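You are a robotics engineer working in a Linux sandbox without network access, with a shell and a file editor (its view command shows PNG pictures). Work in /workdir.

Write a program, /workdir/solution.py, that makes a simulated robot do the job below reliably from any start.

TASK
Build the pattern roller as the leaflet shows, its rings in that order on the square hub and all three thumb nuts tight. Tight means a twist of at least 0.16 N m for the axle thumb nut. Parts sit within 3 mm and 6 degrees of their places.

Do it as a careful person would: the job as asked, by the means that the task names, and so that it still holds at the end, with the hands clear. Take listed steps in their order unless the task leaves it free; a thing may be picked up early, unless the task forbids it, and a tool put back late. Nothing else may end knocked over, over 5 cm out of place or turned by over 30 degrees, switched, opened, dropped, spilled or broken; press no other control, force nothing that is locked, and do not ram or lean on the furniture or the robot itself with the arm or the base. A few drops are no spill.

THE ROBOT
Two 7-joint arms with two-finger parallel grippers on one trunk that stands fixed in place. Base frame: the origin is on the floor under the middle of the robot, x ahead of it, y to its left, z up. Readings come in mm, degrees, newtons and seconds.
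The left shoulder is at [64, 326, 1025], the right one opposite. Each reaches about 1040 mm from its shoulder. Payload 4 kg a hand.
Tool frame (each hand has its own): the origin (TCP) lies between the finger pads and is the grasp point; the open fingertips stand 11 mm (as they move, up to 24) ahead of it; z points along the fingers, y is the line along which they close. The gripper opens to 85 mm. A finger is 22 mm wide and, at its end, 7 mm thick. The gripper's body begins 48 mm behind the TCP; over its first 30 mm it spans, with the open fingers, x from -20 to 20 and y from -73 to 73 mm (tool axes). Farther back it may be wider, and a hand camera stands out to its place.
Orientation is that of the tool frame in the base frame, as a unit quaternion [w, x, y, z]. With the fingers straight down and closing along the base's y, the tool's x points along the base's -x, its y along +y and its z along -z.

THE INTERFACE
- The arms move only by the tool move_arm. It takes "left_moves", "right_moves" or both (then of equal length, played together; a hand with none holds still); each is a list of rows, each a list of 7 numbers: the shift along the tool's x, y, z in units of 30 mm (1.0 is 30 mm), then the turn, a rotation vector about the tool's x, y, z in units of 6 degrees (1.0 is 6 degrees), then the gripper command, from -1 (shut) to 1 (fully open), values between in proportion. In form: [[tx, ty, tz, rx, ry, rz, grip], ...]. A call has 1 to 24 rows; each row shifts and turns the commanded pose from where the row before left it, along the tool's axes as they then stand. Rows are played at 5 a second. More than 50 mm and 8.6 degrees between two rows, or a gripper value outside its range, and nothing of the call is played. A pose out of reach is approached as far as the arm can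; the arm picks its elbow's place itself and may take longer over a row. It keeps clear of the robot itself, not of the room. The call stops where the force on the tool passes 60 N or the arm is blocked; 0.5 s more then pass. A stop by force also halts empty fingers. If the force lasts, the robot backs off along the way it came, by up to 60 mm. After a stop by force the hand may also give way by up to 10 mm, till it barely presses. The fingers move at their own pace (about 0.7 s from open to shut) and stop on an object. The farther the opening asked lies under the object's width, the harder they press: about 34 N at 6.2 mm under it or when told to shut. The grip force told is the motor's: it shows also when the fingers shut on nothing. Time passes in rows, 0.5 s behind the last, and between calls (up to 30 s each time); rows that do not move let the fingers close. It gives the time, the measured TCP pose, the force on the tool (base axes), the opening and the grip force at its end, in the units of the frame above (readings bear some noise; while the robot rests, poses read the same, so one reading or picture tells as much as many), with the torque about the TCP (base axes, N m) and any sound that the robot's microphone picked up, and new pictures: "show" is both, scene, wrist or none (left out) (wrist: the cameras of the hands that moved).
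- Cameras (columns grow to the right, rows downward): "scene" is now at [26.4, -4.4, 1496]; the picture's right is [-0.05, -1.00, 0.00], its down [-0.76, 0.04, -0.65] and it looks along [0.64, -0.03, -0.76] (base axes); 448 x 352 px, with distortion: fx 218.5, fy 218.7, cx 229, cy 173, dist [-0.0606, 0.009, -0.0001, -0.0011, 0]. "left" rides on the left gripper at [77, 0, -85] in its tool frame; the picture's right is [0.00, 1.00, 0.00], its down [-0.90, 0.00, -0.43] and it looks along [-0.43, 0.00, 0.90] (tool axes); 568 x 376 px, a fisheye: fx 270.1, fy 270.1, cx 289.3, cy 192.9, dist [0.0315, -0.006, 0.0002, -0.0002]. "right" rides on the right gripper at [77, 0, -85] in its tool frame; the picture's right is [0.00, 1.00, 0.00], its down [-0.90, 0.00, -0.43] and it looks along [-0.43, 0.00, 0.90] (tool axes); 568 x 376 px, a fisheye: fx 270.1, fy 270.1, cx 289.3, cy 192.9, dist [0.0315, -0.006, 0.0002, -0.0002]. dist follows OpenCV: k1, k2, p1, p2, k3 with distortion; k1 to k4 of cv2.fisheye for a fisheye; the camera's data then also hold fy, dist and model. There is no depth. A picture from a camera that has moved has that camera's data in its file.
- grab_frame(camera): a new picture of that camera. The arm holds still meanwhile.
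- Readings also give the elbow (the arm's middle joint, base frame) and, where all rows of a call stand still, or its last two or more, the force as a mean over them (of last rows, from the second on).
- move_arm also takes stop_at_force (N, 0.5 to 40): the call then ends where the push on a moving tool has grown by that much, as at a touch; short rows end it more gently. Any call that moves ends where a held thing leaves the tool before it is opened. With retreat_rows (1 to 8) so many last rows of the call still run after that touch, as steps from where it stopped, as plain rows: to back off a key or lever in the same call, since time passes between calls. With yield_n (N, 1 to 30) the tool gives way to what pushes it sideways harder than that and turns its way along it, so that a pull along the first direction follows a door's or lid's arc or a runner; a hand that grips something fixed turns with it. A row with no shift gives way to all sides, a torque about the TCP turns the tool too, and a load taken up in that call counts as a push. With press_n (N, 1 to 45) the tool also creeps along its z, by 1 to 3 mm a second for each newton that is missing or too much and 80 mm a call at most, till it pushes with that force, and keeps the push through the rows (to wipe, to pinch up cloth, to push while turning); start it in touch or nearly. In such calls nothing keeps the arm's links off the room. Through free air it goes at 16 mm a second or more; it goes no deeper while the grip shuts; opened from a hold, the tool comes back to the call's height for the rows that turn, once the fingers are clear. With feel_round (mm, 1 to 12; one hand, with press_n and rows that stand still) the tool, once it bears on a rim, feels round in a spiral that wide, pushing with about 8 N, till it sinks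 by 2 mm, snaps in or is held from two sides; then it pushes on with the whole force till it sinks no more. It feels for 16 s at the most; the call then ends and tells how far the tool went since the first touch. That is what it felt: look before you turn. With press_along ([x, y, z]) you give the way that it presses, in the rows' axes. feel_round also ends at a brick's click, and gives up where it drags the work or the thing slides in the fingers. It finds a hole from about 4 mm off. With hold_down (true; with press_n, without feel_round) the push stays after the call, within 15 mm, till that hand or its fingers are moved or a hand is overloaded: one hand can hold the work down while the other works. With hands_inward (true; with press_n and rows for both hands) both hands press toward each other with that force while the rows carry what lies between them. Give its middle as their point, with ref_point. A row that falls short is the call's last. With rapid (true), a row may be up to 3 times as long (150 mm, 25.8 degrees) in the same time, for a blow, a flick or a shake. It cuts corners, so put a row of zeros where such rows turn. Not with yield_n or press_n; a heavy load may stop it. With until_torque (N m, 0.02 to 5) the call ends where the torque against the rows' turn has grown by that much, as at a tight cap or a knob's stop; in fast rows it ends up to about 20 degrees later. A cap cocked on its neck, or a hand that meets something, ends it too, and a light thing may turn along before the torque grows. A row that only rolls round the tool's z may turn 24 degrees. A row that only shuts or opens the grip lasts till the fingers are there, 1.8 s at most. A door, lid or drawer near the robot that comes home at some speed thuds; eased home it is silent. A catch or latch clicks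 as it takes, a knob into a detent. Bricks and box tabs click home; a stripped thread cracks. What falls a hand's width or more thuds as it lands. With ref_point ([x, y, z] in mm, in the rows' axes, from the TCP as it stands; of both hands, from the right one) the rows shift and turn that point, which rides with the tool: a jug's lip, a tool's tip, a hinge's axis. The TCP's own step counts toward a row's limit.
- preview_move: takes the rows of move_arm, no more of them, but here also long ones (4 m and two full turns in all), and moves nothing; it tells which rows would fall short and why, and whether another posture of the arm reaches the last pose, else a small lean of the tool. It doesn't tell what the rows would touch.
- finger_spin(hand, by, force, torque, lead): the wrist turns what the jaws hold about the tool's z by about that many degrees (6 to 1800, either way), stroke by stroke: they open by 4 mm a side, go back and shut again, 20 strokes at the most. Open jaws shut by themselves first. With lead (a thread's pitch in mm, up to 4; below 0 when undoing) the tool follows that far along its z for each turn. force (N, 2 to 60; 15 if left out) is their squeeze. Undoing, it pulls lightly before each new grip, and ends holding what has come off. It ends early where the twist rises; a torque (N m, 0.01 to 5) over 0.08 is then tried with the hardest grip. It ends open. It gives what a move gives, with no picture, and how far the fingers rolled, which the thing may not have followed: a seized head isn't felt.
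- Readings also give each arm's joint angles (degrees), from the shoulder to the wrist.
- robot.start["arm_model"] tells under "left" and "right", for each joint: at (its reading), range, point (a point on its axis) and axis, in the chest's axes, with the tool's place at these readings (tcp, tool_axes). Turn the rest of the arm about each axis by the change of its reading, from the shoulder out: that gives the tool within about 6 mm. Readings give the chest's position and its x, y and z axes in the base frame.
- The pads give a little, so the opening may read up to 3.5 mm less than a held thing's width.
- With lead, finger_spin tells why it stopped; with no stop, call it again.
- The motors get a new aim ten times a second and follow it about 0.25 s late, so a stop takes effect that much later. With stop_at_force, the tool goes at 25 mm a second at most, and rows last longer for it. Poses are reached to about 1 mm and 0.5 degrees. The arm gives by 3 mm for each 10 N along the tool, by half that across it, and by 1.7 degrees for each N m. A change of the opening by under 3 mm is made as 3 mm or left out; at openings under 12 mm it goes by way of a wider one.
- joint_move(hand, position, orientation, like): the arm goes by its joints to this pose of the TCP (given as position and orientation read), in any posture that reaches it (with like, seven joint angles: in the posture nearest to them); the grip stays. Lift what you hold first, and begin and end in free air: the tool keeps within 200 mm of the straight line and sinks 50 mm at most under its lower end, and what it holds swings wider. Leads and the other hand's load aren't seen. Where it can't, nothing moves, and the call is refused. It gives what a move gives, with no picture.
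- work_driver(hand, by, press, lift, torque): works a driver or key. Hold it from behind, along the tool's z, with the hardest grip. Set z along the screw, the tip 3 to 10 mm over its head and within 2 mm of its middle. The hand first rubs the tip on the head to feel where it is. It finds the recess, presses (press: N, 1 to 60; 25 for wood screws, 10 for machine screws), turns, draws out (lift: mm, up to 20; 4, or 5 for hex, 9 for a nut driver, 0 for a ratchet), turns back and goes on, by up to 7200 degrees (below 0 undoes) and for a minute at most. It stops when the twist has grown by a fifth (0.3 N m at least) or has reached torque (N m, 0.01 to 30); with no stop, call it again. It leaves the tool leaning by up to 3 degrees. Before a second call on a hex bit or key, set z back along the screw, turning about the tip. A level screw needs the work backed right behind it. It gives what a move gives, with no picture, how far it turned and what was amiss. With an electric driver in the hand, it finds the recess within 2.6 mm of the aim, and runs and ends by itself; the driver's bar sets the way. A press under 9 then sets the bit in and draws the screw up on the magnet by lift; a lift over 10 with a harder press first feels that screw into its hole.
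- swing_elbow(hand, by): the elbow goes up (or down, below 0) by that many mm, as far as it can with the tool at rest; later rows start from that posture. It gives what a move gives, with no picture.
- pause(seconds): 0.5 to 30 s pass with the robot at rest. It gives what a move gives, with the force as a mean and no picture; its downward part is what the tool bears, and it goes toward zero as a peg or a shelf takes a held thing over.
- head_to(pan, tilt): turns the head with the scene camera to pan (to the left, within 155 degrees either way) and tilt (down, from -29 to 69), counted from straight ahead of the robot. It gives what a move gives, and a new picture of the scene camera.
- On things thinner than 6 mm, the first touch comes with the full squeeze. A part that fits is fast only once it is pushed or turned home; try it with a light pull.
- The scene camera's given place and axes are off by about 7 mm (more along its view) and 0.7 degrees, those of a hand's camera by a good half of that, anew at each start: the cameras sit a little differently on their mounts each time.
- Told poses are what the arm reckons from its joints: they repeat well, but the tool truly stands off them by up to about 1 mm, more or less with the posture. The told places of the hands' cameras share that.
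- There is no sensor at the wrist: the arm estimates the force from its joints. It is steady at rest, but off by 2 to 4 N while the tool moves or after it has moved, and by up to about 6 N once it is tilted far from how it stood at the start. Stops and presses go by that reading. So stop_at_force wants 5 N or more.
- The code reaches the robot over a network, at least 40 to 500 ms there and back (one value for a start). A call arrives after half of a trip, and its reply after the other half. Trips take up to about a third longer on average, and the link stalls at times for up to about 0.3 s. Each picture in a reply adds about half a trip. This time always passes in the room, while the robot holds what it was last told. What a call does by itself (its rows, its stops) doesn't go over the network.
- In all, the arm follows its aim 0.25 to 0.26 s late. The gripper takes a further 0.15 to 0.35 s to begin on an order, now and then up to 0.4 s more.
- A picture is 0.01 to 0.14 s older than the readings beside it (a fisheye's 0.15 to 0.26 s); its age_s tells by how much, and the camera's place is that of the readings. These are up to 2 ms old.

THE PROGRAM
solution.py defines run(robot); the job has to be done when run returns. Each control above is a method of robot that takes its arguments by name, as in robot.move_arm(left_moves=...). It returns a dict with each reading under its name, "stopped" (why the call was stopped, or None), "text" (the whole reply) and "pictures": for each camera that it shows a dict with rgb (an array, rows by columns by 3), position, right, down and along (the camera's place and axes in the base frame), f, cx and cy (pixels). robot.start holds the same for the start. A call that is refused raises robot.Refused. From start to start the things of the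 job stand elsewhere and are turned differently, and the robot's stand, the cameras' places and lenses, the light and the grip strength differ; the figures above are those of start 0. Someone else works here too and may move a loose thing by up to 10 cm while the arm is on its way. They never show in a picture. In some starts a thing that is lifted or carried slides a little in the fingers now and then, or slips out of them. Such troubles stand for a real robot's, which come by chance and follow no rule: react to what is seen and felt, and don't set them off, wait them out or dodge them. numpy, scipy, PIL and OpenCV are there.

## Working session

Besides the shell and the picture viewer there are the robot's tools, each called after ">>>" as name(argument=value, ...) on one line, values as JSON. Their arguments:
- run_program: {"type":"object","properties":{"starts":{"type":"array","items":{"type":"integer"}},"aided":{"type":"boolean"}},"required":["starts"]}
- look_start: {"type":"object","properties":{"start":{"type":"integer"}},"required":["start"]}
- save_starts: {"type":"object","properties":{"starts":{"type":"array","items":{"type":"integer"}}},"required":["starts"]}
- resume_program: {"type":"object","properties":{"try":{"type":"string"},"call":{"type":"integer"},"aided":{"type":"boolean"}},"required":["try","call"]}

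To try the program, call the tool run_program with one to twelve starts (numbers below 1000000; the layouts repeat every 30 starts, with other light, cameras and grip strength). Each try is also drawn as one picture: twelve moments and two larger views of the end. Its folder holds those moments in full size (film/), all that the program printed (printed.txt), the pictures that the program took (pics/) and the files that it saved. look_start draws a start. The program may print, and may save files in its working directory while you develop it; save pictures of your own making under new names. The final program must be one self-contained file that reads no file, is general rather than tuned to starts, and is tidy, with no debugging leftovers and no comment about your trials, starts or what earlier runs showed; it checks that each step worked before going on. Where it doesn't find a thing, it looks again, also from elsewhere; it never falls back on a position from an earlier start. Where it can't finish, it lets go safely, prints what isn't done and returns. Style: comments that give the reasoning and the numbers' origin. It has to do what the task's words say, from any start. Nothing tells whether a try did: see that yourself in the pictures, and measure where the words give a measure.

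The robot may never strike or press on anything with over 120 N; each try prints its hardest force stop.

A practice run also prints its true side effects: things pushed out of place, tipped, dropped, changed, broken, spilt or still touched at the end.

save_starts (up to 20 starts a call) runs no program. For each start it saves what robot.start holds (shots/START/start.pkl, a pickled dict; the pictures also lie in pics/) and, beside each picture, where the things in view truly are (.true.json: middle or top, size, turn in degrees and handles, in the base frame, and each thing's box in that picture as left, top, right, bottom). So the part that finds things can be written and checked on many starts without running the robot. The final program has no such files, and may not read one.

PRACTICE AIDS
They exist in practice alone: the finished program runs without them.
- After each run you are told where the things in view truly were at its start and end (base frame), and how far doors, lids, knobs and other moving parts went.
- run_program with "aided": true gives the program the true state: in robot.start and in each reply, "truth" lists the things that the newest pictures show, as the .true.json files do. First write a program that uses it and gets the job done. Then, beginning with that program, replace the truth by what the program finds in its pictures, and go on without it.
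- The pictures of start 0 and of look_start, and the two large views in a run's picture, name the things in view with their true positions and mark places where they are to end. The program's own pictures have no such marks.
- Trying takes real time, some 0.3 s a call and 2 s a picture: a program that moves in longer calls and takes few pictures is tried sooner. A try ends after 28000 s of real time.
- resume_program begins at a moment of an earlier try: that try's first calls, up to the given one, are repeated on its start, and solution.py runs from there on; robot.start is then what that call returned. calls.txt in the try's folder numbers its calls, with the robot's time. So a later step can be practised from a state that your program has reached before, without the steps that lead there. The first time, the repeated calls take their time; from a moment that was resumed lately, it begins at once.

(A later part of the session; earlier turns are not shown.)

```bash
cd /workdir && cat src/26_find.py src/32_bench.py
```

```text
# ---------------------------------------------------------------- finding the parts

SURE, DOUBTFUL = 0.68, 0.48


class Part:
    def __init__(self, kind, place, score=1.0):
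        self.kind, self.pose, self.score = kind, place, score
        self.views = []

    @property
    def middle(self):
        return apply(self.pose, self.kind.shape.middle)

    @property
    def skin(self):
        return apply(self.pose, self.kind.shape.skin)

    def overlaps(self, other):
        inside = other.kind.shape.distance(apply(inv(other.pose) @ self.pose, self.kind.shape.core)) < 0
        return inside.mean() > 0.15


def by_score(part):
    return part.score


def ground(boards, points, grown=0.0):
    """The height of the table or the board under each point."""
    level = np.full(points.shape[:-1], TABLE)
    for board in boards:
        local = (points[..., :2] - board[:2, 3]) @ board[:2, :2]
        level[np.all(np.abs(local) < BOARD_SIZE / 2 + grown, -1)] = BOARD
    return level


def sunk(part, boards):
    """How deep a part at its pose reaches into the table or a board."""
    points = part.skin
    return (ground(boards, points, -2.0) - points[:, 2]).max()


def at_edge(part, boards):
    return bool(np.ptp([ground(boards, part.skin, grown) for grown in (-1.0, 1.0)]))


def attitudes(kind, tilt):
    """Turns of a part with its axis at this tilt, so close together that its rim moves 7 mm between them."""
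    count = int(np.ceil(2 * np.pi * kind.shape.radius / 7))
    if tilt % 180 == 0:
        yaws = np.linspace(0, 360 / kind.fold, min(count // kind.fold, 3 if kind.fold > 1 else 48),
                           endpoint=False) if kind.fold else [0]
    else:
        sweep = 180 if tilt == 90 and kind.flips and kind.fold != 1 else 360
        yaws = np.linspace(0, sweep, max(6, int(count * np.sin(np.radians(tilt)) * sweep / 360)), endpoint=False)
    return [turn(yaw * EZ) @ turn(tilt * EX) for yaw in yaws]


def best_views(views, point, count):
    """The nearest pictures that show the point and 25 mm round it, and then those that show a part of that."""
    around = point + np.c_[circle(25, sides=8), np.zeros(8)]
    shown = [view.shows(view.pixels(around)).mean() for view in views]
    order = np.argsort([norm(view.eye - point) / (share + 1e-3) for view, share in zip(views, shown)])
    return [views[k] for k in order[:count] if shown[k] > 0.3]


def likely_cells(views, kind, cells):
    """Of the cells (x, y, ground level), those over which the pictures have the part's colour and some edges."""
    width = min(kind.shape.radius, 22) * 0.6
    colour, edges, count = np.zeros((3, len(cells)))
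    points = cells + min(kind.height, 40) / 2 * EZ
    for view in views:
        distance = np.linalg.norm(points - view.eye, axis=1)
        index = view.cells(view.pixels(points))
        weight = view.free.take(index) * (distance < 560) / distance ** 2
        blur = width * view.f[0] / (view.eye[2] - TABLE)
        colour += weight * cv2.GaussianBlur(view.coloured(kind), (0, 0), blur).take(index)
        edges += weight * cv2.GaussianBlur(view.edge_maps.max(0), (0, 0), blur).take(index)
        count += weight
    return cells[(colour > 0.16 * count) & (edges > 0.09 * count)]


def rough_places(views, kind, tilts, cells, boards):
    """Tries the part in each attitude with its middle over each cell; gives the scores and poses, best first.

    The cells are taken in tiles of 48 mm, within which the part shows the same edges and
    its picture moves in proportion.
    """
    shape, found = kind.shape, []
    turns = [R for tilt in tilts for R in attitudes(kind, tilt)]
    tiles, tile_of = np.unique(cells[:, :2] // 48, axis=0, return_inverse=True)
    for number in range(len(tiles)):
        here = cells[tile_of.ravel() == number]
        centre = here.mean(0)
        chosen = best_views(views, centre + 10 * EZ, 4)
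        for R in turns if chosen else ():
            corners = (shape.corners - shape.middle) @ R.T
            feet = corners[np.argsort(corners[:, 2])[:len(corners) // 2:4]]
            rest = (ground(boards, here[:, None] + feet, -3.0) - feet[:, 2]).max(1)
            # The plate lies on rails, 8 mm above its board.
            middles = np.vstack([np.c_[here[:, :2], rest + lift] for lift in ((0, 8) if kind.name == "plate" else (0,))])
            place = pose(middles.mean(0) - R @ shape.middle, R)
            total, count = np.zeros((2, len(middles)))
            for view in chosen:
                index = shape.seen_from(apply(inv(place), view.eye))
                points = apply(place, shape.points[index])
                steps = np.concatenate([np.zeros((1, len(index), 3)), np.eye(3)[:, None] + 0 * points,
                                        [shape.tangents[index] @ R.T]])
                pixels = view.pixels(points + steps)
                slopes, pixels = pixels[1:] - pixels[0], pixels[0]
                way = np.round(np.arctan2(slopes[3, :, 0], -slopes[3, :, 1]) * 8 / np.pi).astype(int) % 8
                index = view.cells(pixels + np.tensordot(middles - middles.mean(0), slopes[:3], 1))
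                shown = view.free.take(index)
                total += (view.edge_maps.take(index + way * view.free.size) * shown).mean(1)
                count += shown.mean(1)
            score = total / (count + 0.3)
            found.append((score.max(), shift(*(middles[score.argmax()] - middles.mean(0))) @ place))
    return sorted(found, key=lambda entry: -entry[0])


def agreement(views, kind, place, covers=()):
    """How well the pictures bear the part out: the shares of its edges and of its colour that are there."""
    shape, edges, colour = kind.shape, [], []
    for view in views:
        index, pixels, normals = edge_points(view, shape, view.back @ place,
                                             [(other, view.back @ at) for other, at in covers])
        if len(index) < 12:
            continue
        offset, strength = find_edges(view, pixels, normals, 2)
        edges.append(np.clip((strength - 3) / 7, 0, 1) * np.exp(-0.5 * (offset / 0.8) ** 2))
        inner = view.pixels(apply(place, shape.core))
        tint = tints(sample(view.smooth, inner), view.white)
        colour.append(np.all((tint > kind.low) & (tint < kind.high), 1)[view.shows(inner)])
    if not edges:
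        return 0.0, 0.0
    return np.concatenate(edges).mean(), np.r_[np.concatenate(colour), 0].mean()


def settle(views, kind, place, covers, spread):
    """The part's pose from a rough one. A square bore may be turned any way, so that is searched between two fits."""
    if kind.name == "frame":
        spread = (*spread[:2], 0.5, 0, 0, spread[5])
    place = fit_pose(views, kind.shape, place, spread, covers, (7, 5, 3))
    if kind.fold == 4:
        place = max((place @ spin(a) for a in range(0, 90, 15)), key=lambda p: agreement(views, kind, p, covers)[0])
    return fit_pose(views, kind.shape, place, spread, covers, (4, 3, 2, 2))


def table_cells(boards, middle=(730, 0), reach=(260, 640), pitch=4.0):
    """A grid of places where a part may lie, each with the level of the ground there."""
    x, y = (np.arange(m - r, m + r + 1, pitch) for m, r in zip(middle, reach))
    cells = np.dstack(np.meshgrid(x, y, [0.0])).reshape(-1, 3)
    cells[:, 2] = ground(boards, cells)
    return cells


def score_of(views, kind, place, covers=(), expected=False):
    """From 0 to 1: right poses get 0.6 or more, wrong ones seldom over 0.5.

    Glare can take all colour from a part, so colour counts less at a place where the part is expected.
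    """
    edges, colour = agreement(views, kind, place, covers)
    return edges * min(1.0, (0.75 if expected else 0.4) + colour)


def covers_of(parts, point):
    """The parts that stand near enough to the point to hide something there."""
    return [(part.kind.shape, part.pose) for part in parts if norm(part.middle - point) < part.kind.shape.radius + 90]


def judged(views, kind, place, others, boards, spread=(4, 4, 4, 10, 10, 10), expected=False):
    """The part fitted near a rough pose, with a score from 0 to 1.

    A free fit can tilt to suit faint edges, so a part that nearly stands is also tried plumb; bush and nut on both ends.
    """
    middle = apply(place, kind.shape.middle)
    views, covers = best_views(views, middle, 4), covers_of(others, middle)
    fits = [settle(views, kind, place, covers, spread)]
    place = place if abs(place[2, 2]) > 0.85 else fits[0]
    if abs(place[2, 2]) > 0.85 and kind.name != "frame":
        for end in (1, -1) if kind.name in ("bush", "nut") else (np.sign(place[2, 2]),):
            plumb = about(apply(place, kind.shape.middle), tip_onto(place[:3, 2], end * EZ)) @ place
            fits.append(settle(views, kind, plumb, covers, np.multiply(spread, (1, 1, 1, 0, 0, 1))))

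    def merit(part):
        # Propped on a board's edge, the widest ring leans by 8 degrees; on a peg, by 13. Less is the fit's error.
        tilt = np.degrees(np.arccos(min(1.0, abs(part.pose[2, 2]))))
        unlikely = 0.0 if tilt < 0.5 else 0.15 if tilt < (7 if at_edge(part, boards) else 12) else 0.02
        # A bush on its flange can pass for one on its neck. A nut's collar, where it is on top, shows but faintly.
        unlikely += (part.pose[2, 2] < -0.85) * {"bush": 0.1, "nut": -0.12 * part.score}.get(kind.name, 0)
        return part.score - unlikely - 0.04 * np.clip(sunk(part, boards) - 1.5, 0, 4)

    return max((Part(kind, fit, score_of(views, kind, fit, covers, expected)) for fit in fits), key=merit)


def find_kind(views, kind, count, cells, boards, others):
    """Up to so many parts of one kind, beside the others that are known. Upright ones are sought first."""
    found, candidates = [], []
    cells = likely_cells(views, kind, cells)
    for tilt in kind.tilts:
        sure = [part for part in found if part.score > SURE]
        if len(sure) >= count:
            break
        for part in others + sure:
            cells = cells[part.kind.shape.distance(apply(inv(part.pose), cells + 4 * EZ)) > 6]
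        # The most promising spots are fitted, each in up to three attitudes.
        tried = []
        for _, place in rough_places(views, kind, [tilt], cells, boards)[:60]:
            middle = apply(place, kind.shape.middle)
            again = sum(norm(middle - other) < 15 for other in tried)
            if again < (3 if tilt % 180 else 1) and len(tried) < count - len(sure) + (11 if tilt % 180 else 3):
                tried.append(middle)
                candidates.append(judged(views, kind, place, others + sure, boards))
        found = []
        for part in sorted(candidates, key=by_score, reverse=True):
            if not any(part.overlaps(other) or other.overlaps(part) for other in others + found):
                found.append(part)
    return [part for part in found if part.score > DOUBTFUL][:count]


def toppled(bush):
    """How a bush that is let go leaning comes to rest: it tips onto its flange, its side or its neck."""
    axis, skin = bush.pose[:3, 2], bush.skin
    swing = min(np.array([0, 111, 180]) - angle_between(axis, EZ), key=abs)
    return about(skin[skin[:, 2].argmin()], turn(swing * unit(np.cross(EZ, axis)))) @ bush.pose


def at_rest(part, boards):
    """The part's pose without the fit's small errors: it can't sink into the ground, nor stand nearly upright on it."""
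    place = part.pose
    if part.kind.flips and place[2, 2] < -0.5:
        place = place @ shift(z=part.kind.height) @ spin(180, EX)
    axis = place[:3, 2]
    if angle_between(axis, np.sign(axis[2]) * EZ) < 5:
        place = about(part.middle, tip_onto(axis, np.sign(axis[2]) * EZ)) @ place
    rise = sunk(Part(part.kind, place), boards)
    # What hangs higher than the fit's error rests on a peg, a rail or a post.
    return shift(z=rise * (rise > -1.8)) @ place


# ---------------------------------------------------------------- what is known of the bench

# Camera places, azimuths and leans of the left hand for a look over its half of the table; the right one mirrors them.
SURVEY = (((600, 470, 1030), 15, 35), ((740, 400, 1030), 0, 40), ((760, 200, 1030), -20, 35),
          ((660, 40, 1030), -45, 35), ((520, 120, 1020), -10, 50), ((560, 260, 1020), -55, 55),
          ((570, 330, 1080), 0, 30))


class Bench:
    """The boards, the loose parts, and the frame with what has been fitted to it."""

    def __init__(self):
        self.boards, self.leaflet, self.frame = [], None, None
        self.loose, self.fitted = [], []
        self.built = KINDS["frame"]
        self.failed_grips = []

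    def add(self, part):
        """Notes a part as fitted (its pose is on the frame), and makes one shape of all that is built."""
        self.fitted.append(part)
        # The handle has play on its post, and the nuts move down theirs: these can't serve to find the frame.
        solids = [solid.moved(part.pose) for part in self.fitted for solid in part.kind.shape.solids
                  if part.kind.name not in ("handle", "nut")]
        self.built = Kind("frame", 1, (ANY,) * 3, (0,), 1, False, Shape(*SHAPES["frame"].solids, *solids))

    def placed(self, *names):
        """The fitted parts of these kinds, at their poses in the room."""
        return [Part(part.kind, self.frame.pose @ part.pose) for part in self.fitted if part.kind.name in names]

    def parts(self):
        return self.loose + [self.frame] + self.placed(*KINDS)

    def obstacles(self, but):
        """Points on everything that a hand could meet, but this part."""
        points = [part.skin for part in self.parts() if part is not but]
        for board, fixtures in zip(self.boards, FIXTURES):
            points += [apply(board, fixtures.skin), apply(board, SHAPES["board"].points)]
        # The leaflet is 410 mm wide and leans back.
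        across, up = np.meshgrid(np.arange(-216, 217, 12.0), np.arange(0, 330, 12.0))
        points.append(apply(self.leaflet, np.dstack([0.2 * up - 5, across, up]).reshape(-1, 3)))
        return np.vstack(points)

    def tops(self, but, grown=18):
        """A map of the greatest height within so many millimetres of each cell."""
        points, tops = self.obstacles(but), np.full(MAP_SIZE, BOARD, np.float32)
        np.maximum.at(tops, map_cells(points), points[:, 2])
        return cv2.dilate(tops, disc(2 * grown + 1))

    @property
    def edge(self):
        """The table ends 38 mm before the boards do."""
        return (self.boards[0][0, 3] + self.boards[1][0, 3] - BOARD_SIZE[0]) / 2 - 38

    def resting_places(self, part, turns, xs, ys, outline, room_wanted):
        """For each turn of the part: its poses on level, free ground with its middle on a grid, and how cramped each is.

        outline holds the points, in the part's frame, that need the room.
        """
        shape, spots = part.kind.shape, np.dstack(np.meshgrid(xs, ys, [0.0])).reshape(-1, 1, 3)
        rooms = cv2.distanceTransform((self.tops(part, 0) < BOARD + 2).astype(np.uint8), cv2.DIST_L2, 5)
        for R in turns:
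            feet = spots + (shape.corners - shape.middle) @ R.T
            low, high = ground(self.boards, feet, -8).min(1), ground(self.boards, feet, 8).max(1)
            room = lookup(rooms, spots + (outline - shape.middle) @ R.T).min(1)
            places = np.tile(pose(R=R), (len(spots), 1, 1))
            places[:, :3, 3] = spots[:, 0] - R @ shape.middle + np.outer(low - feet[0, :, 2].min(), EZ)
            free = (low == high) & (room > 12) & (feet[..., 0].min(1) > self.edge + 20)
            yield places[free], 3 * np.maximum(0, 1 - room[free] / room_wanted) ** 2
```

```bash
cd /workdir && cat src/30_arm.py src/34_grips.py src/36_steps.py
```

```text
# ---------------------------------------------------------------- the arms

# Elbow up and wrist joints in mid-range, with the hand leaning out and its camera on top.
POSTURE = [0, 30, -10, 100, 10, 25, 0]
# Whatever travels stays above this height: the frame's threads, the tallest things there, end at 867.
CLEAR = 882.0


def camera_at(place, azimuth, lean):
    """The tool's pose that puts its camera at this place."""
    return pose(place, leaning(azimuth, lean) @ CAMERA[:3, :3]) @ inv(CAMERA)


def at_height(tool, z):
    return shift(z=z - tool[2, 3]) @ tool


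class Arm:
    """One arm. Each move counts from the last reading, so errors do not add up."""

    def __init__(self, robot, name):
        self.robot, self.name = robot, name
        self.side = 1 if name == "left" else -1
        self.shoulder = np.array([64.0, 326.0 * self.side, 1025.0])
        self.home = camera_at((570, 330 * self.side, 1080), 0, 30)
        self.mount, self.white = np.eye(4), None
        self.opening = 85.0
        self.load, self.in_hand, self.held_gap = None, np.eye(4), 0.0
        self.read(robot.start)

    def read(self, reply):
        w, x, y, z = reply[self.name + "_orientation"]
        self.pose = pose(reply[self.name + "_position"], Rotation.from_quat([x, y, z, w]).as_matrix())
        self.force = np.array(reply[self.name + "_ft_force"], float)
        self.torque = np.array(reply[self.name + "_ft_torque"], float)
        self.gap, self.squeeze = reply[self.name + "_finger_gap"], reply[self.name + "_grip_force"]
        self.joints = np.array(reply[self.name + "_joint angles"], float)
        self.reply = reply

    def rows_through(self, poses, step, swing_step):
        """The rows that lead through the poses, and for each row the number of the pose that it heads for."""
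        rows, aims, here = [], [], self.pose
        for number, there in enumerate(poses):
            travel = there[:3, 3] - here[:3, 3]
            swing = turn_vector(here[:3, :3].T @ there[:3, :3])
            count = max(1, int(np.ceil(max(norm(travel) / step, norm(swing) / swing_step) - 1e-6)))
            for k in range(count):
                axes = here[:3, :3] @ turn(swing * k / count)
                rows.append([*(travel @ axes / count / 30), *(swing / count / 6), self.opening / 42.5 - 1])
                aims.append(number)
            here = there
        return np.array(rows).tolist(), aims

    def can(self, *poses):
        """Whether the arm gets through these poses without changing its posture."""
        rows, _ = self.rows_through(poses, 400.0, 60.0)
        return "fall short" not in self.robot.preview_move(**{self.name + "_moves": rows})["text"]

    def move(self, *poses, step=40.0, picture=False, pardons=8, **options):
        """Goes through the poses in straight lines; tells whether it did so without a stop."""
        # The fisheye's picture is a quarter of a second old, so the hand first rests for two rows.
        rows, aims = self.rows_through(poses + poses[-1:] * 2 * picture, step, 8.0)
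        for first in range(0, len(rows), 24):
            show = {"show": "wrist"} if picture and first + 24 >= len(rows) else {}
            self.read(self.robot.move_arm(**{self.name + "_moves": rows[first:first + 24]}, **show, **options))
            stop = self.reply["stopped"] or ""
            # The foam yields so easily that the pads often feel it gone while they still have it.
            if "left the tool" in stop and self.holds_foam and pardons:
                row = re.search(r"row (\d+)", stop)
                aim = min(aims[first + int(row[1]) - 1 if row else first], len(poses) - 1)
                return self.move(*poses[aim:], step=step, picture=picture, pardons=pardons - 1, **options)
            if stop:
                return False
        return True

    def feel(self, *poses, force):
        """Goes through the poses until it meets this force; tells whether it came to their end without."""
        if not self.move(*poses, stop_at_force=force):
            return False
        # Where something has held the hand up with less, the commanded pose has run ahead, and is taken back.
        if norm((poses[-1] - self.pose)[:3, 3]) > 2.5:
            reached, self.pose = self.pose, poses[-1]
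            self.move(reached)
        return True

    def go(self, *poses, **options):
        """A move through free air, which must arrive."""
        if not self.move(*poses, **options):
            raise Trouble(f"the {self.name} arm was stopped: {self.reply['stopped']}")
        error = inv(poses[-1]) @ self.pose
        if norm(error[:3, 3]) > 5 or norm(turn_vector(error[:3, :3])) > 3:
            raise Trouble(f"the {self.name} arm fell short")

    def jump(self, goal):
        """Goes by the joints, which unwinds the wrist. Where that is too much at once, it goes part of the way first."""
        x, y, z, w = Rotation.from_matrix(goal[:3, :3]).as_quat().tolist()
        for share in (1, 0.5, 1, 0.25, 0.5, 1):
            like = self.joints + share * (POSTURE - self.joints)
            try:
                self.read(self.robot.joint_move(hand=self.name, position=goal[:3, 3].tolist(),
                                                orientation=[w, x, y, z], like=like.tolist()))
            except self.robot.Refused:
                print('refused',share,self.joints)
                continue
            if share == 1:
                break
        if norm(self.pose[:3, 3] - goal[:3, 3]) > 30:
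            raise Trouble(f"the {self.name} arm finds no way")

    def open_to(self, opening, rows=1):
        self.opening = float(np.clip(opening, 0, 85))
        self.move(*[self.pose] * rows)

    @property
    def holds_foam(self):
        return bool(self.load) and self.load.kind.name == "foam"

    def holds(self):
        """Fingers that lose a hard part close further. Whether they have the foam, only a picture tells."""
        return self.holds_foam or self.gap > self.held_gap - 3

    def check_load(self):
        if not self.holds():
            raise Trouble(f"the {self.load.kind.name} has slipped out of the fingers")

    def view(self):
        reply = self.reply if self.name in self.reply.get("pictures", {}) else self.robot.grab_frame(camera=self.name)
        view = View(reply["pictures"][self.name], self.gap, self.mount)
        view.white = self.white
        return view

    def level(self, *poses):
        """The height of the TCP at which hand and load stay above CLEAR while they turn through these poses."""
        points = [solid.corners for solid in hand_solids(0)]
        if self.load:
            points.append(apply(self.in_hand, self.load.kind.shape.corners))
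        turns = [a[:3, :3] @ turn(k / 6 * turn_vector(a[:3, :3].T @ b[:3, :3]))
                 for a, b in zip(poses, poses[1:]) for k in range(7)]
        return CLEAR - min((np.vstack(points) @ R[2]).min() for R in turns)

    def rise(self):
        level = self.level(self.pose, self.pose)
        if self.pose[2, 3] < level - 3:
            self.go(at_height(self.pose, level))

    def low_route(self, goal, tops):
        """A way to the goal that keeps hand and load just above what stands there: what slips then falls least."""
        start, points = self.pose, np.vstack([solid.skin[::3] for solid in hand_solids(round(self.gap))[:14]])
        points = np.vstack([points, apply(self.in_hand, self.load.kind.shape.skin)])
        travel, swing = (goal - start)[:3, 3] * [1, 1, 0], turn_vector(start[:3, :3].T @ goal[:3, :3])
        count = int(max(norm(travel) / 25, norm(swing) / 6)) + 1
        route = [pose(start[:3, 3] + k * travel, start[:3, :3] @ turn(k * swing)) for k in np.linspace(0, 1, count + 1)]
        lifts = [(lookup(tops, at) + 14 - at[:, 2]).max() for at in (apply(tool, points) for tool in route)]
        # Each place is passed at the height that its neighbours need too, and a climb is never undone.
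        lifts = np.maximum.accumulate([max(0, *lifts[max(k - 1, 0):k + 2]) for k in range(count + 1)])
        return [shift(z=lift) @ tool for lift, tool in zip(lifts, route)]

    def travel(self, goal, then=(), tops=None, **options):
        """Up, across and down to the goal, in a posture from which the poses after it can be reached too."""
        for attempt in range(3):
            via = [self.home] if attempt == 1 else []
            level = self.level(self.pose, *via, goal)
            route = [at_height(p, max(level, p[2, 3])) for p in (self.pose, *via, goal)]
            if attempt == 0 and tops is not None:
                route = [at_height(p, min(p[2, 3], route[-1][2, 3])) for p in self.low_route(goal, tops)]
            if self.can(*route[:-1:len(route) // 12 + 1], route[-1], goal, *then):
                return self.go(*route, goal, **options)
            if attempt == 1:
                self.park()
                self.jump(pose(self.home[:3, 3] + 60 * EZ, goal[:3, :3]))
        raise Trouble(f"the {self.name} arm can't reach there")

    def park(self):
        """Goes home, out of the other arm's way, and unwinds the wrist if it has wound up."""
        self.rise()
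        home = at_height(self.home, max(self.home[2, 3], self.level(self.pose, self.home)))
        if not self.can(home):
            self.move(pose(home[:3, 3] + 60 * EZ, self.pose[:3, :3]))
        elif self.move(home) and np.abs(self.joints[[4, 6]]).max() < 75:
            return
        self.jump(home)

    def strain(self, tools):
        """How awkward tool poses are for this arm; infinite where it can't hold them, there or at CLEAR above."""
        tcp, along = tools[..., :3, 3], tools[..., :3, 2]
        wrist = tcp - WRIST * along - self.shoulder
        flat = np.linalg.norm(wrist[..., :2], axis=-1)
        near, far = np.hypot(flat, wrist[..., 2]), np.hypot(flat, wrist[..., 2] + CLEAR + 25 - tcp[..., 2])
        # The hand's roll from the pose with the camera on the far side; the last joint gives 175 degrees.
        side, out = tools[..., :2, 1], tcp[..., :2] - self.shoulder[:2]
        roll = np.abs(wrap(np.degrees(np.arctan2(side[..., 1], side[..., 0]) - np.arctan2(out[..., 1], out[..., 0])) + 90))
        cost = (roll / 100) ** 2 + (np.maximum(far - 650, 0) / 60) ** 2 + (np.maximum(380 - near, 0) / 80) ** 2
        # The other arm waits 330 mm out on its side. Stretched, an arm measures 733 mm to the wrist; folded, 245.
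        across = -self.side * tcp[..., 1]
        possible = (far < 712) & (near > 300) & (roll < 140) & (along[..., 2] < -0.3) & (across < 170)
        return np.where(possible, cost + (np.maximum(across - 60, 0) / 80) ** 2, np.inf)


# ---------------------------------------------------------------- choosing a grip

# The fingers come down on a part, and let go of it, this much wider than it is.
PLAY = 11


@lru_cache(None)
def hand_faces(gap):
    """All faces of the hand in one table. Only the pads are known to the millimetre: the rest is grown."""
    solids = hand_solids(gap)
    grown = [0, 0] + [1] * 8 + [3] * (len(solids) - 10)
    return (np.vstack([s.normals for s in solids]).T, np.concatenate([s.offsets + g for s, g in zip(solids, grown)]),
            np.cumsum([0] + [len(s.normals) for s in solids[:-1]]), np.vstack([s.corners for s in solids]),
            np.concatenate([[g] * len(s.corners) for s, g in zip(solids, grown)]))


def clearance(tool, width, points, boards=()):
    """How near the hand, open or round a thing of this width, comes to the points; 0 if it meets the ground."""
    local = apply(inv(tool), points)
    local = local[(np.abs(local - [20, 0, -160]) < [95, 88, 195]).all(1)]
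    nearest = 10.0
    for gap in (round(width) + 3, round(width) + PLAY):
        normals, offsets, firsts, corners, grown = hand_faces(gap)
        corners = apply(tool, corners)
        if boards and (corners[:, 2] - 2 * grown - ground(boards, corners, 1.5)).min() < 0.8:
            return 0.0
        nearest = np.maximum.reduceat(local @ normals - offsets, firsts, axis=1).min(initial=nearest)
    return nearest


ALL_ROUND, SQUARELY = range(0, 360, 15), range(0, 360, 90)
# Below 0 the camera is on the hand's low side. From both ends of a part, these go all the way round.
LEANS = (-75, -60, -45, -30, -15, 0, 12, 24, 35, 45, 55, 64, 72, 90)


def upward(tools):
    """The direction in the plane of the pads that is nearest to straight up."""
    closing = tools[..., :3, 1]
    up = EZ - closing[..., 2:] * closing
    return up / (np.linalg.norm(up, axis=-1, keepdims=True) + 1e-9)


class Hold:
    """Where a part may be held: faces this far apart that run from z0 to z1 along the z of place.

    Without azimuths it is round. below is how far the fingertips may reach past z0. lean is the best
    angle between fingers and bore: at 35 degrees the camera looks along it and the posts pass in front of the palm.
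    """

    def __init__(self, name, width, z0, z1, azimuths=None, lean=35, place=np.eye(4), below=-2):
        self.name, self.width, self.z0, self.z1 = name, width, z0, z1
        self.azimuths, self.lean, self.place, self.below = azimuths, lean, place, below

    @cached_property
    def tools(self):
        """Tool poses in the hold's frame that keep the hand off the rest of the part."""
        found, length, skin = [], self.z1 - self.z0, apply(inv(self.place), SHAPES[self.name].skin)
        for lean in LEANS:
            # The axis enters the pad at its tip; the more the hand leans, the nearer to its low corner.
            entry = np.array([-9.5 * np.clip(lean / 24, -1, 1), 0, tip_ahead(self.width) - max(0, abs(lean) - 45) / 4])
            for height in np.linspace(-self.below, 0.55 * length, 1 if length < 15 else 4):
                tool = shift(z=self.z0 + height) @ pose(R=leaning(0, lean)) @ shift(*-entry)
                for end in (np.eye(4), shift(z=self.z0 + self.z1) @ spin(180, EX)):
                    for azimuth in self.azimuths or [0]:
                        turned = end @ spin(azimuth) @ tool
                        if clearance(turned, self.width, skin) > 0.8:
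                            found += [turned] if self.azimuths else [spin(a) @ turned for a in ALL_ROUND]
        return np.array(found)

    def grips(self, part):
        """Tool poses in the part's frame. Round holds are turned so that some of them close exactly level."""
        twist = 0 if self.azimuths else heading((part.pose @ self.place)[2, :3])
        return self.place @ spin(twist) @ self.tools

    def backed_off(self, part, grips, boards):
        """The grips, each drawn up between the pads as far as it takes to keep the hand 1.2 mm off the ground."""
        tools, lift = part.pose @ grips, 0.0
        for gap in (round(self.width) + 3, round(self.width) + PLAY):
            corners, grown = hand_faces(gap)[3:]
            corners = corners @ tools[:, :3, :3].swapaxes(1, 2) + tools[:, None, :3, 3]
            lift = np.maximum(lift, (ground(boards, corners, 2.0) + 1.2 + 2 * grown - corners[..., 2]).max(1))
        up = upward(tools)
        tools[:, :3, 3] += up * (lift / np.maximum(up[:, 2], 0.1))[:, None]
        return inv(part.pose) @ tools

    def costs(self, grips, fitting):
        """Low for grips with much of the faces well within the pads, and with a good lean if the part is to be fitted."""
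        line = apply(self.place, np.outer(np.arange(self.z0 + 0.5, self.z1), EZ))
        x, _, z = np.moveaxis((line - grips[:, None, :3, 3]) @ grips[:, :3, :3], -1, 0)
        back = tip_ahead(self.width) - z
        # A round part is touched along one line only; flat faces reach to both sides of it.
        depth = np.minimum(11 - np.abs(x), np.minimum(back, 37.5 - back)) + (5 if self.azimuths else 0)
        contact = np.clip(depth / 3, 0, 1).sum(1)
        lean = np.degrees(np.arctan(-grips[:, 2, 0] / (grips[:, 2, 2] + 1e-9)))
        awkward = ((lean - self.lean) / 30) ** 2 + 8 * grips[:, 2, 1] ** 2
        cost = 2 * np.maximum(0, 1 - contact / min(14, len(line) - 3)) + awkward * (1 if fitting else 0.1)
        return np.where(contact > 2.5, cost, np.inf)


HOLDS = (
    # The frame's weight hangs to one side of its square post: the pads bear that only if they close that way.
    Hold("frame", 11.6, 60, 100, (90, 270), 25),
    Hold("sleeve", 26, 0, 35), Hold("bush", 17.8, 8, 21), Hold("bush", 28, 0, 8), Hold("hub", 20, 40, 100, SQUARELY),
    Hold("leaf", 57, 0, 24), Hold("flower", 57, 0, 28), Hold("spacer", 44, 0, 8), Hold("foam", 55, 38, 62),
    Hold("handle", 26, 0, 30, (0, 180)), Hold("handle", 29, 55, 90, lean=12, place=ALONG_HANDLE),
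    Hold("plate", 28, 0, 6, (0, 180), 0, shift(22), below=5), Hold("nut", 27.4, 4.5, 14, lean=24, below=2.5))


class Plan:
    """Which arm takes a part, how, and in which of the allowed poses it leaves it."""

    def __init__(self, arm, hold, ideal, goal, cost):
        self.arm, self.hold, self.ideal, self.goal, self.cost = arm, hold, ideal, goal, cost

    def tool(self, part, boards):
        """Where the hand must be to grip the part as it is now known to lie."""
        return part.pose @ self.hold.backed_off(part, self.ideal[None], boards)[0]


def best_plan(bench, arms, part, goals, fitting):
    """The easiest grip that has room both where the part lies and at one of the goals (pose, cost).

    Where there is none, the plan has no arm and an infinite cost.
    """
    places = np.reshape([place for place, _ in goals], (-1, 4, 4))
    extra = np.array([cost for _, cost in goals])
    points, known, best = bench.obstacles(part), {}, Plan(None, None, None, None, 14.0)

    def crowding(tool, width):
        key = (width, *np.round(tool[:3, 1:].ravel() * np.tile([50, 50, 2], 3)))
        if key not in known:
            room = clearance(tool, width, points, bench.boards)
            known[key] = np.inf if room < 0.8 else 2 * (max(0.0, 8 - room) / 7) ** 2
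        return known[key]

    for arm, hold in ((arm, hold) for hold in HOLDS if hold.name == part.kind.name for arm in arms):
        ideal = hold.grips(part)
        ideal = ideal[np.isfinite(arm.strain(part.pose @ ideal)) & (np.abs((part.pose @ ideal)[:, 2, 1]) < 0.75)]
        grips = hold.backed_off(part, ideal, bench.boards)
        taking, leaving = part.pose @ grips, places[:, None] @ grips
        again = sum(3.0 * (np.abs(taking - tool)[:, :3] < [0.4, 0.4, 0.4, 15]).all((1, 2))
                    for tool in bench.failed_grips)
        totals = hold.costs(grips, fitting) + again + arm.strain(taking) + arm.strain(leaving) + extra[:, None]
        # A hand that closes askew, at either end, comes near the ground and has to be slid off sideways.
        totals += 5 * (taking[:, 2, 1] ** 2 + leaving[..., 2, 1] ** 2)
        for goal, k in zip(*np.unravel_index(np.argsort(totals, axis=None), totals.shape)):
            if totals[goal, k] >= best.cost:
                break
            cost = totals[goal, k] + crowding(taking[k], hold.width)
            if cost < best.cost:
                cost += crowding(leaving[goal, k], hold.width)
            if cost < best.cost:
                best = Plan(arm, hold, ideal[k], places[goal], cost)
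    return best if best.arm else Plan(None, None, None, None, np.inf)


# ---------------------------------------------------------------- the leaflet's steps

THREAD_TOP = 127.0
# A nut that is set on its thread catches there, six turns of 1.25 mm above the plate.
NUT_CAUGHT, NUT_HOME, PITCH = 118.5, 111.0, 1.25


class Step:
    """One part on one post. seat is the height of its lower face on the frame when it is home.

    gates are the heights at which that face has to find its way over something: the thread's tip,
    the shoulder below it, the hub's top, a bush's neck or a neighbour. push (N) is what it may take on the
    way: the force reading wanders by 4 N, and the foam rubs on the bushes' necks.
    """

    def __init__(self, name, post, seat, gates, upside_down=False, push=7):
        self.kind, self.post, self.seat, self.upside_down = KINDS[name], post, seat, upside_down
        self.gates, self.push = (THREAD_TOP, *gates), push

    def __str__(self):
        return f"{self.kind.name} on the {('tie post', 'ring axle', 'foam axle')[POSTS.index(self.post)]} at {self.seat} mm"

    def seats(self):
        """All poses on the frame that count as home. Square parts keep square with the frame."""
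        kind = self.kind
        over = shift(z=kind.height) @ spin(180, EX)
        ends = [np.eye(4), over] if kind.flips else [over] if self.upside_down else [np.eye(4)]
        yaws = {"handle": [180], "plate": [0]}.get(kind.name, SQUARELY if kind.fold else ALL_ROUND)
        return [shift(*self.post, self.seat) @ spin(yaw) @ end for yaw in yaws for end in ends]


STEPS = (
    Step("sleeve", TIE, 5, [102]), Step("bush", FOAM_AXLE, 5, [104]), Step("hub", RING_AXLE, 5, [104]),
    Step("leaf", RING_AXLE, 9, [105]), Step("spacer", RING_AXLE, 33, [105]), Step("flower", RING_AXLE, 41, [105]),
    Step("spacer", RING_AXLE, 69, [105]), Step("leaf", RING_AXLE, 77, [105]),
    Step("foam", FOAM_AXLE, 13, [101, 26], push=14), Step("bush", FOAM_AXLE, 84, [104, 97], upside_down=True, push=10),
    Step("handle", TIE, 40, [102]), Step("sleeve", TIE, 70, [102]), Step("plate", TIE, 105, []),
    *[Step("nut", post, NUT_CAUGHT, []) for post in (FOAM_AXLE, RING_AXLE, TIE)])
```

```bash
cd /workdir && cat src/40_job.py
```

```text
# ---------------------------------------------------------------- handling the parts

def ahead_of(tool):
    """The level direction toward which the hand's camera side faces."""
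    return unit(np.cross(EZ, tool[:3, 1]))


def distance_between(a, b, kind):
    """How far two poses of a part are apart: at its middle (mm) and in their turn (degrees)."""
    turned = norm(turn_vector(a[:3, :3].T @ b[:3, :3])) if kind.fold else angle_between(a[:3, 2], b[:3, 2])
    return norm(apply(a, kind.shape.middle) - apply(b, kind.shape.middle)), turned


class Handler:
    """Looks for parts, takes them up and sets them down."""

    def __init__(self, robot):
        self.robot, self.bench = robot, Bench()
        self.arms = [Arm(robot, "left"), Arm(robot, "right")]

    def note(self, *words):
        print(f"{max(arm.reply['time_s'] for arm in self.arms):.0f}", *words)

    def use(self, arm):
        """Sends the other arm home before this one moves."""
        for other in self.arms:
            if other is not arm and norm(other.pose[:2, 3] - other.home[:2, 3]) > 40:
                other.park()

    def survey(self, arm, raised=0.0):
        self.use(arm)
        arm.opening, views = 85.0, []
        arm.park()
        for (x, y, z), azimuth, lean in SURVEY:
            arm.move(camera_at((x, y * arm.side, z + raised), azimuth * arm.side, lean), picture=True)
            views.append(arm.view())
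        return views

    def first_look(self, raised):
        """Calibrates both hand cameras on the table's stains, and finds all that stands on it."""
        bench, views = self.bench, []
        for arm in self.arms:
            arm.jump(arm.home)
        for arm in self.arms:
            arm.mount = np.eye(4)
            own = self.survey(arm, raised)
            arm.white = table_tint(own)
            for view in own:
                view.white = arm.white
            arm.mount = calibrate(own)
            views += own
        bench.boards = find_boards(views)
        bench.leaflet = find_leaflet(views, bench.boards)
        self.take_stock(views)
        # A part that wasn't seen might be run into.
        if len(bench.parts()) < sum(kind.count for kind in KINDS.values()):
            self.look_again(50 - raised)

    def look_again(self, raised, step=None):
        self.take_stock([view for arm in self.arms for view in self.survey(arm, raised)], step)

    def empty_hands(self):
        """Frees and lifts both hands. What is still held goes back where it came from."""
        for arm in self.arms:
            arm.move(arm.pose)
            if arm.load and arm.holds():
                self.set_down(arm, arm.load.pose, measure=False)
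            elif arm.load or arm.squeeze > 1:
                arm.load = None
                arm.open_to(max(arm.held_gap, arm.gap) + PLAY)
            arm.rise()

    def take_stock(self, views, step=None):
        """Finds the frame and the loose parts anew; those that still lie where they did need no search.

        The part of the step under way may also have fallen onto its post, to its seat or to one of its gates.
        """
        bench, cells = self.bench, table_cells(self.bench.boards)
        places = [bench.frame.pose] if bench.frame else []
        frame = [judged(views, bench.built, place, bench.loose, bench.boards) for place in places]
        if not frame or frame[0].score < DOUBTFUL:
            spots = likely_cells(views, KINDS["frame"], cells)
            frame += [judged(views, bench.built, place, [], bench.boards) for _, place in
                      rough_places(views, bench.built, [0], spots, bench.boards)[:12]]
        frame = max(frame, key=by_score, default=None)
        # From afar, the edges between the parts on the frame are faint.
        if not frame or frame.score < (0.36 if bench.fitted else DOUBTFUL):
            raise Trouble("the frame wasn't found")
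        bench.frame = Part(KINDS["frame"], frame.pose)
        before, bench.loose = bench.loose, []
        for part in before:
            now = judged(views, part.kind, part.pose, bench.parts(), bench.boards, expected=True)
            if now.score > SURE and not any(now.overlaps(other) for other in bench.parts()):
                bench.loose.append(now)
        for kind in KINDS.values():
            missing = kind.count - sum(part.kind is kind for part in bench.parts())
            found = find_kind(views, kind, missing, cells, bench.boards, bench.parts()) if missing else []
            if missing and step and kind is step.kind:
                seats = [shift(z=height - step.seat) @ step.seats()[0] for height in (step.seat, *step.gates)]
                for seat in seats:
                    found.append(judged(views, kind, frame.pose @ seat, bench.parts(), [], (1, 1, 3, 2, 2, 10)))
                    # The post hides some of it, and a fit with so little freedom is seldom good by chance.
                    found[-1].score += 0.1
            for part in sorted(found, key=by_score, reverse=True):
                if missing and part.score > DOUBTFUL and not any(part.overlaps(other) for other in bench.loose):
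                    bench.loose.append(part)
                    missing -= 1
        for part in bench.loose:
            part.pose = at_rest(part, bench.boards)
        self.note("stock", f"{frame.score:.2f}", *[f"{p.kind.name[:3]}{p.score * 100:.0f}" for p in bench.loose])

    def check(self, part, plan):
        """Fits a part that rests to the last close pictures of it; tells whether the planned grip still suits it."""
        bench, before, views = self.bench, part.pose, part.views[-3:] + [plan.arm.view()]
        others = [other for other in bench.parts() if other is not part]
        now = judged(views, part.kind, before, others, bench.boards, (4, 4, 1.5, 6, 6, 6), expected=True)
        if now.score < SURE and part is not bench.frame:
            # From afar it may have been taken to lie in another way.
            cells = table_cells(bench.boards, part.middle, (10, 10), 2.0)
            now = max([now, *find_kind(views, part.kind, 1, cells, bench.boards, others)],
                      key=lambda found: found.score + 0.06 * (found is now))
        now.score = min(now.score, score_of(views[-1:], part.kind, now.pose, covers_of(others, now.middle), True))
        self.note(f"  look {part.kind.name} s{now.score:.2f} moved %.1f %.1f" % distance_between(now.pose, before, part.kind))
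        if now.score < 0.42:
            # If only the view was poor, the next try comes from another side.
            bench.failed_grips.append(plan.tool(part, bench.boards))
            raise Trouble(f"the {part.kind.name} is no longer where it was")
        part.pose, part.views = at_rest(now, bench.boards), views
        moved, turned = distance_between(part.pose, before, part.kind)
        room = clearance(plan.tool(part, bench.boards), plan.hold.width, bench.obstacles(part))
        return moved < 8 and turned < 10 and room > 0.3

    def take(self, part, plan):
        """Picks the part up as planned, unless a closer look shows that it lies otherwise; tells whether it did.

        It looks twice on the way down, because the part may have been moved meanwhile.
        """
        arm, tool = plan.arm, plan.tool(part, self.bench.boards)
        self.note(f" plan {part.kind.name} {arm.name} cost {plan.cost:.1f} at {part.middle.round()} tilt {angle_between(part.pose[:3, 2], EZ):.0f} pick {desc(tool)} put {desc(plan.goal @ plan.ideal)}")
        self.use(arm)
        if np.abs(arm.joints[[4, 6]]).max() > 100:
            arm.park()
        arm.opening = plan.hold.width + PLAY
        above, up = at_height(tool, arm.level(tool, tool)), upward(tool)
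        # The part shows between the fingers from within their plane. A hand that leans out stands back a little.
        aside = (above - tool)[2, 3] * (up / up[2] - EZ) - 45 * (tool[2, 0] > -0.1) * ahead_of(tool)
        arm.travel(shift(*aside) @ above, then=(above, tool, above), picture=True)
        if not self.check(part, plan):
            return False
        near = shift(*35 * up) @ plan.tool(part, self.bench.boards)
        arm.go(at_height(near, above[2, 3]), near, step=25, picture=True)
        if not self.check(part, plan):
            return False
        self.close_on(part, plan)
        return True

    def close_on(self, part, plan):
        arm, tool, width = plan.arm, plan.tool(part, self.bench.boards), plan.hold.width
        arm.feel(*[shift(*z * upward(tool)) @ tool for z in (25, 5, 2.5, 0)], force=8)
        arrived = norm(arm.pose[:3, 3] - tool[:3, 3]) < 3
        if arrived:
            arm.load = part
            # The foam is squeezed by 8 mm only, with 2 N or so, and gets a second to yield.
            arm.open_to(width - 8 if arm.holds_foam else 0, rows=5 if arm.holds_foam else 1)
        self.note(f"  grip {arrived} gap {arm.gap} {arm.squeeze}N F{arm.force} {arm.reply['stopped'] or ''}")
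        # The pads give, so the opening reads up to 3.5 mm under the width.
        if not (arrived and (arm.holds_foam or -5 < arm.gap - width < 2)):
            arm.load = None
            self.bench.failed_grips.append(tool)
            arm.open_to(width + PLAY)
            raise Trouble(f"the fingers didn't get round the {part.kind.name}")
        # Closing has centred the part between the pads; along them it is where it was.
        arm.held_gap = arm.gap
        arm.in_hand = shift(*(inv(arm.pose) @ tool)[:3, 3] * [1, 0, 1]) @ inv(tool) @ part.pose
        if part is not self.bench.frame:
            self.bench.loose.remove(part)
        arm.go(shift(z=18) @ arm.pose, step=4.5 if arm.holds_foam else 9, picture=arm.holds_foam)
        if arm.holds_foam:
            self.measure_in_hand(arm, arm.view())

    def measure_in_hand(self, arm, view, covers=()):
        """Fits the held part's pose. Between the pads it can only slide, and turn about their normal or its own axis."""
        kind, place = arm.load.kind, arm.pose @ arm.in_hand
        arm.check_load()
        closing, twist = arm.pose[:3, 1], np.eye(4)
        if kind.name == "foam":
            kind, twist = squeezed_foam(min(55, round(arm.gap))), spin(heading(closing @ place[:3, :3]))
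            place = place @ twist
        across = unit(np.cross(closing, place[:3, 2]))
        pads = arm.pose[:3, 3] + arm.pose[:3, 2] * 10
        axes = pose(pads, np.c_[across, closing, np.cross(across, closing)])
        spread = (2, 0.4, 2, 0.4, 3, 3 if kind.name in ("leaf", "flower", "spacer") else 0.4)
        # So near the camera, a fit reaches only 2 mm; hence the many starts. The least change is the likeliest.
        best = Part(kind, place, -1)
        for slid, tipped in product((0, 5, 10, 15, 20), (0, 10, -10, 20, -20)):
            for aside in (0, 2.5, -2.5):
                start = shift(*aside * across - slid * EZ) @ about(pads, turn(tipped * closing)) @ place
                fitted = fit_pose([view], kind.shape, start, spread, covers, (8, 6, 4, 3, 2, 2), axes)
                change = sum(distance_between(fitted, place, kind))
                doubt = min(0.1, 0.02 * change) + 0.002 * change
                best = max(best, Part(kind, fitted, agreement([view], kind, fitted, covers)[0] - doubt), key=by_score)
            if best.score > 0.6:
                break
        change = inv(axes) @ best.pose @ inv(place) @ axes
        self.note(f"  hand s{best.score:.2f} {change[:3, 3]} {turn_vector(change[:3, :3])}")
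        if best.score < 0.3:
            raise Trouble(f"the {kind.name} isn't seen in the fingers")
        arm.in_hand = inv(arm.pose) @ best.pose @ inv(twist)

    def let_go(self, arm):
        """Opens the fingers a little and lifts the hand straight off; gives the part at the pose where it was left."""
        part, width = arm.load, 55 if arm.holds_foam else arm.gap
        part.pose, part.views, arm.load = arm.pose @ arm.in_hand, [], None
        arm.open_to(width + PLAY)
        arm.go(shift(*20 * upward(arm.pose)) @ arm.pose, step=10)
        return part

    def set_down(self, arm, goal, measure=True):
        tool = goal @ inv(arm.in_hand)
        arm.travel(shift(z=25) @ tool, then=(tool,), tops=self.bench.tops(arm.load), picture=measure)
        if measure:
            self.measure_in_hand(arm, arm.view())
        tool = goal @ inv(arm.in_hand)
        arm.feel(*[shift(z=z) @ tool for z in (20, 6, 4, 2, 0.5, -1)], force=7)
        self.note(f"  down {arm.pose[:3, 3] - tool[:3, 3]} F{arm.force} {arm.reply['stopped'] or ''}")
        part = self.let_go(arm)
        if part.kind.name == "bush":
            part.pose = toppled(part)
        part.pose = at_rest(part, self.bench.boards)
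        if part is not self.bench.frame:
            self.bench.loose.append(part)

    def spare_places(self, part, like):
        """Goals within easy reach where a part can wait for a new grip, on its way to a pose like this one.

        It is stood up if that can be done. Else it is laid on its side so that it can be stood up from there.
        """
        kind, goals = part.kind, []
        ends = [np.eye(3), turn(180 * EX)][:1 + kind.flips]
        attitudes = [like[:3, :3] @ end for end in ends]
        if kind.fold != 1:
            tilts = [tilt for tilt in kind.tilts if 80 < tilt < 120]
            if kind.name == "bush":
                # The hand can't lean as far as the bush must turn, so it is let go just past its tipping points.
                tilts += [30, 130] if like[2, 2] > 0 else [80]
            twist = heading(part.pose[2, :3])
            roll = turn(-(90 * round(twist / 90) if kind.name == "hub" else twist) * EZ)
            attitudes += [turn(-tilt * EY) @ roll for tilt in tilts]
        turns = [turn(yaw * EZ) @ R for R in attitudes for yaw in ALL_ROUND]
        grid = range(520, 760, 15), range(-420, 421, 15)
        for R, (places, costs) in zip(turns, self.bench.resting_places(part, turns, *grid, kind.shape.corners, 60)):
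            middles = places[:, :3] @ np.r_[kind.shape.middle, 1]
            costs += (np.hypot(middles[:, 0] - 590, middles[:, 1] - 190 * np.sign(part.middle[1])) / 200) ** 2
            if abs(R[2, 2]) < 0.8:
                # To stand it up, the hand comes with its camera toward the part's top and leans back.
                tools, strains = places.copy(), []
                for end in ends:
                    tools[:, :3, :3], tools[:, :3, 3] = leaning(heading(R @ end @ like[2, :3]), -30), middles
                    strains += [arm.strain(tools) for arm in self.arms]
                costs += 2 + 2 * (abs(part.pose[2, 2]) < 0.8) + np.min(strains, 0)
            elif kind.fold == 1:
                costs += (angle_between(R[:, 0], like[:3, 0]) / 60) ** 2
            goals += [(places[k], costs[k]) for k in np.argsort(costs)[:7:3] if np.isfinite(costs[k])]
        # A standing bush can be laid down toward any side.
        spins = range(0, 360, 30) if kind.name == "bush" and abs(part.pose[2, 2]) > 0.97 else [0]
        return [(place @ spin(angle), cost) for place, cost in goals for angle in spins]

    def fetch(self, parts, goals, fitting):
        """Takes the handiest of these parts, by way of setting it down elsewhere if that is much easier."""
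        def planned(part, places, fitting):
            plan = best_plan(self.bench, self.arms, part, places, fitting)
            # A nut's tilt doesn't show in the fingers, so one that leans is better laid on level ground first.
            if fitting and part.kind.name == "nut" and (part.pose[2, 2] < 0.97 or at_edge(part, self.bench.boards)):
                plan.cost += 10
            return plan

        part = min(parts, key=lambda part: (planned(part, goals, fitting).cost, part.middle[0]))
        for _ in range(10):
            plan = direct = planned(part, goals, fitting)
            if direct.cost > 4:
                plan = min(direct, planned(part, self.spare_places(part, goals[0][0]), False),
                           key=lambda plan: plan.cost + 4 * (plan is not direct))
            if not plan.arm:
                raise Trouble(f"there is no room to grip the {part.kind.name}")
            if self.take(part, plan):
                if plan is direct:
                    return plan
                self.set_down(plan.arm, plan.goal)
        raise Trouble(f"no grip suits the {part.kind.name}")
```

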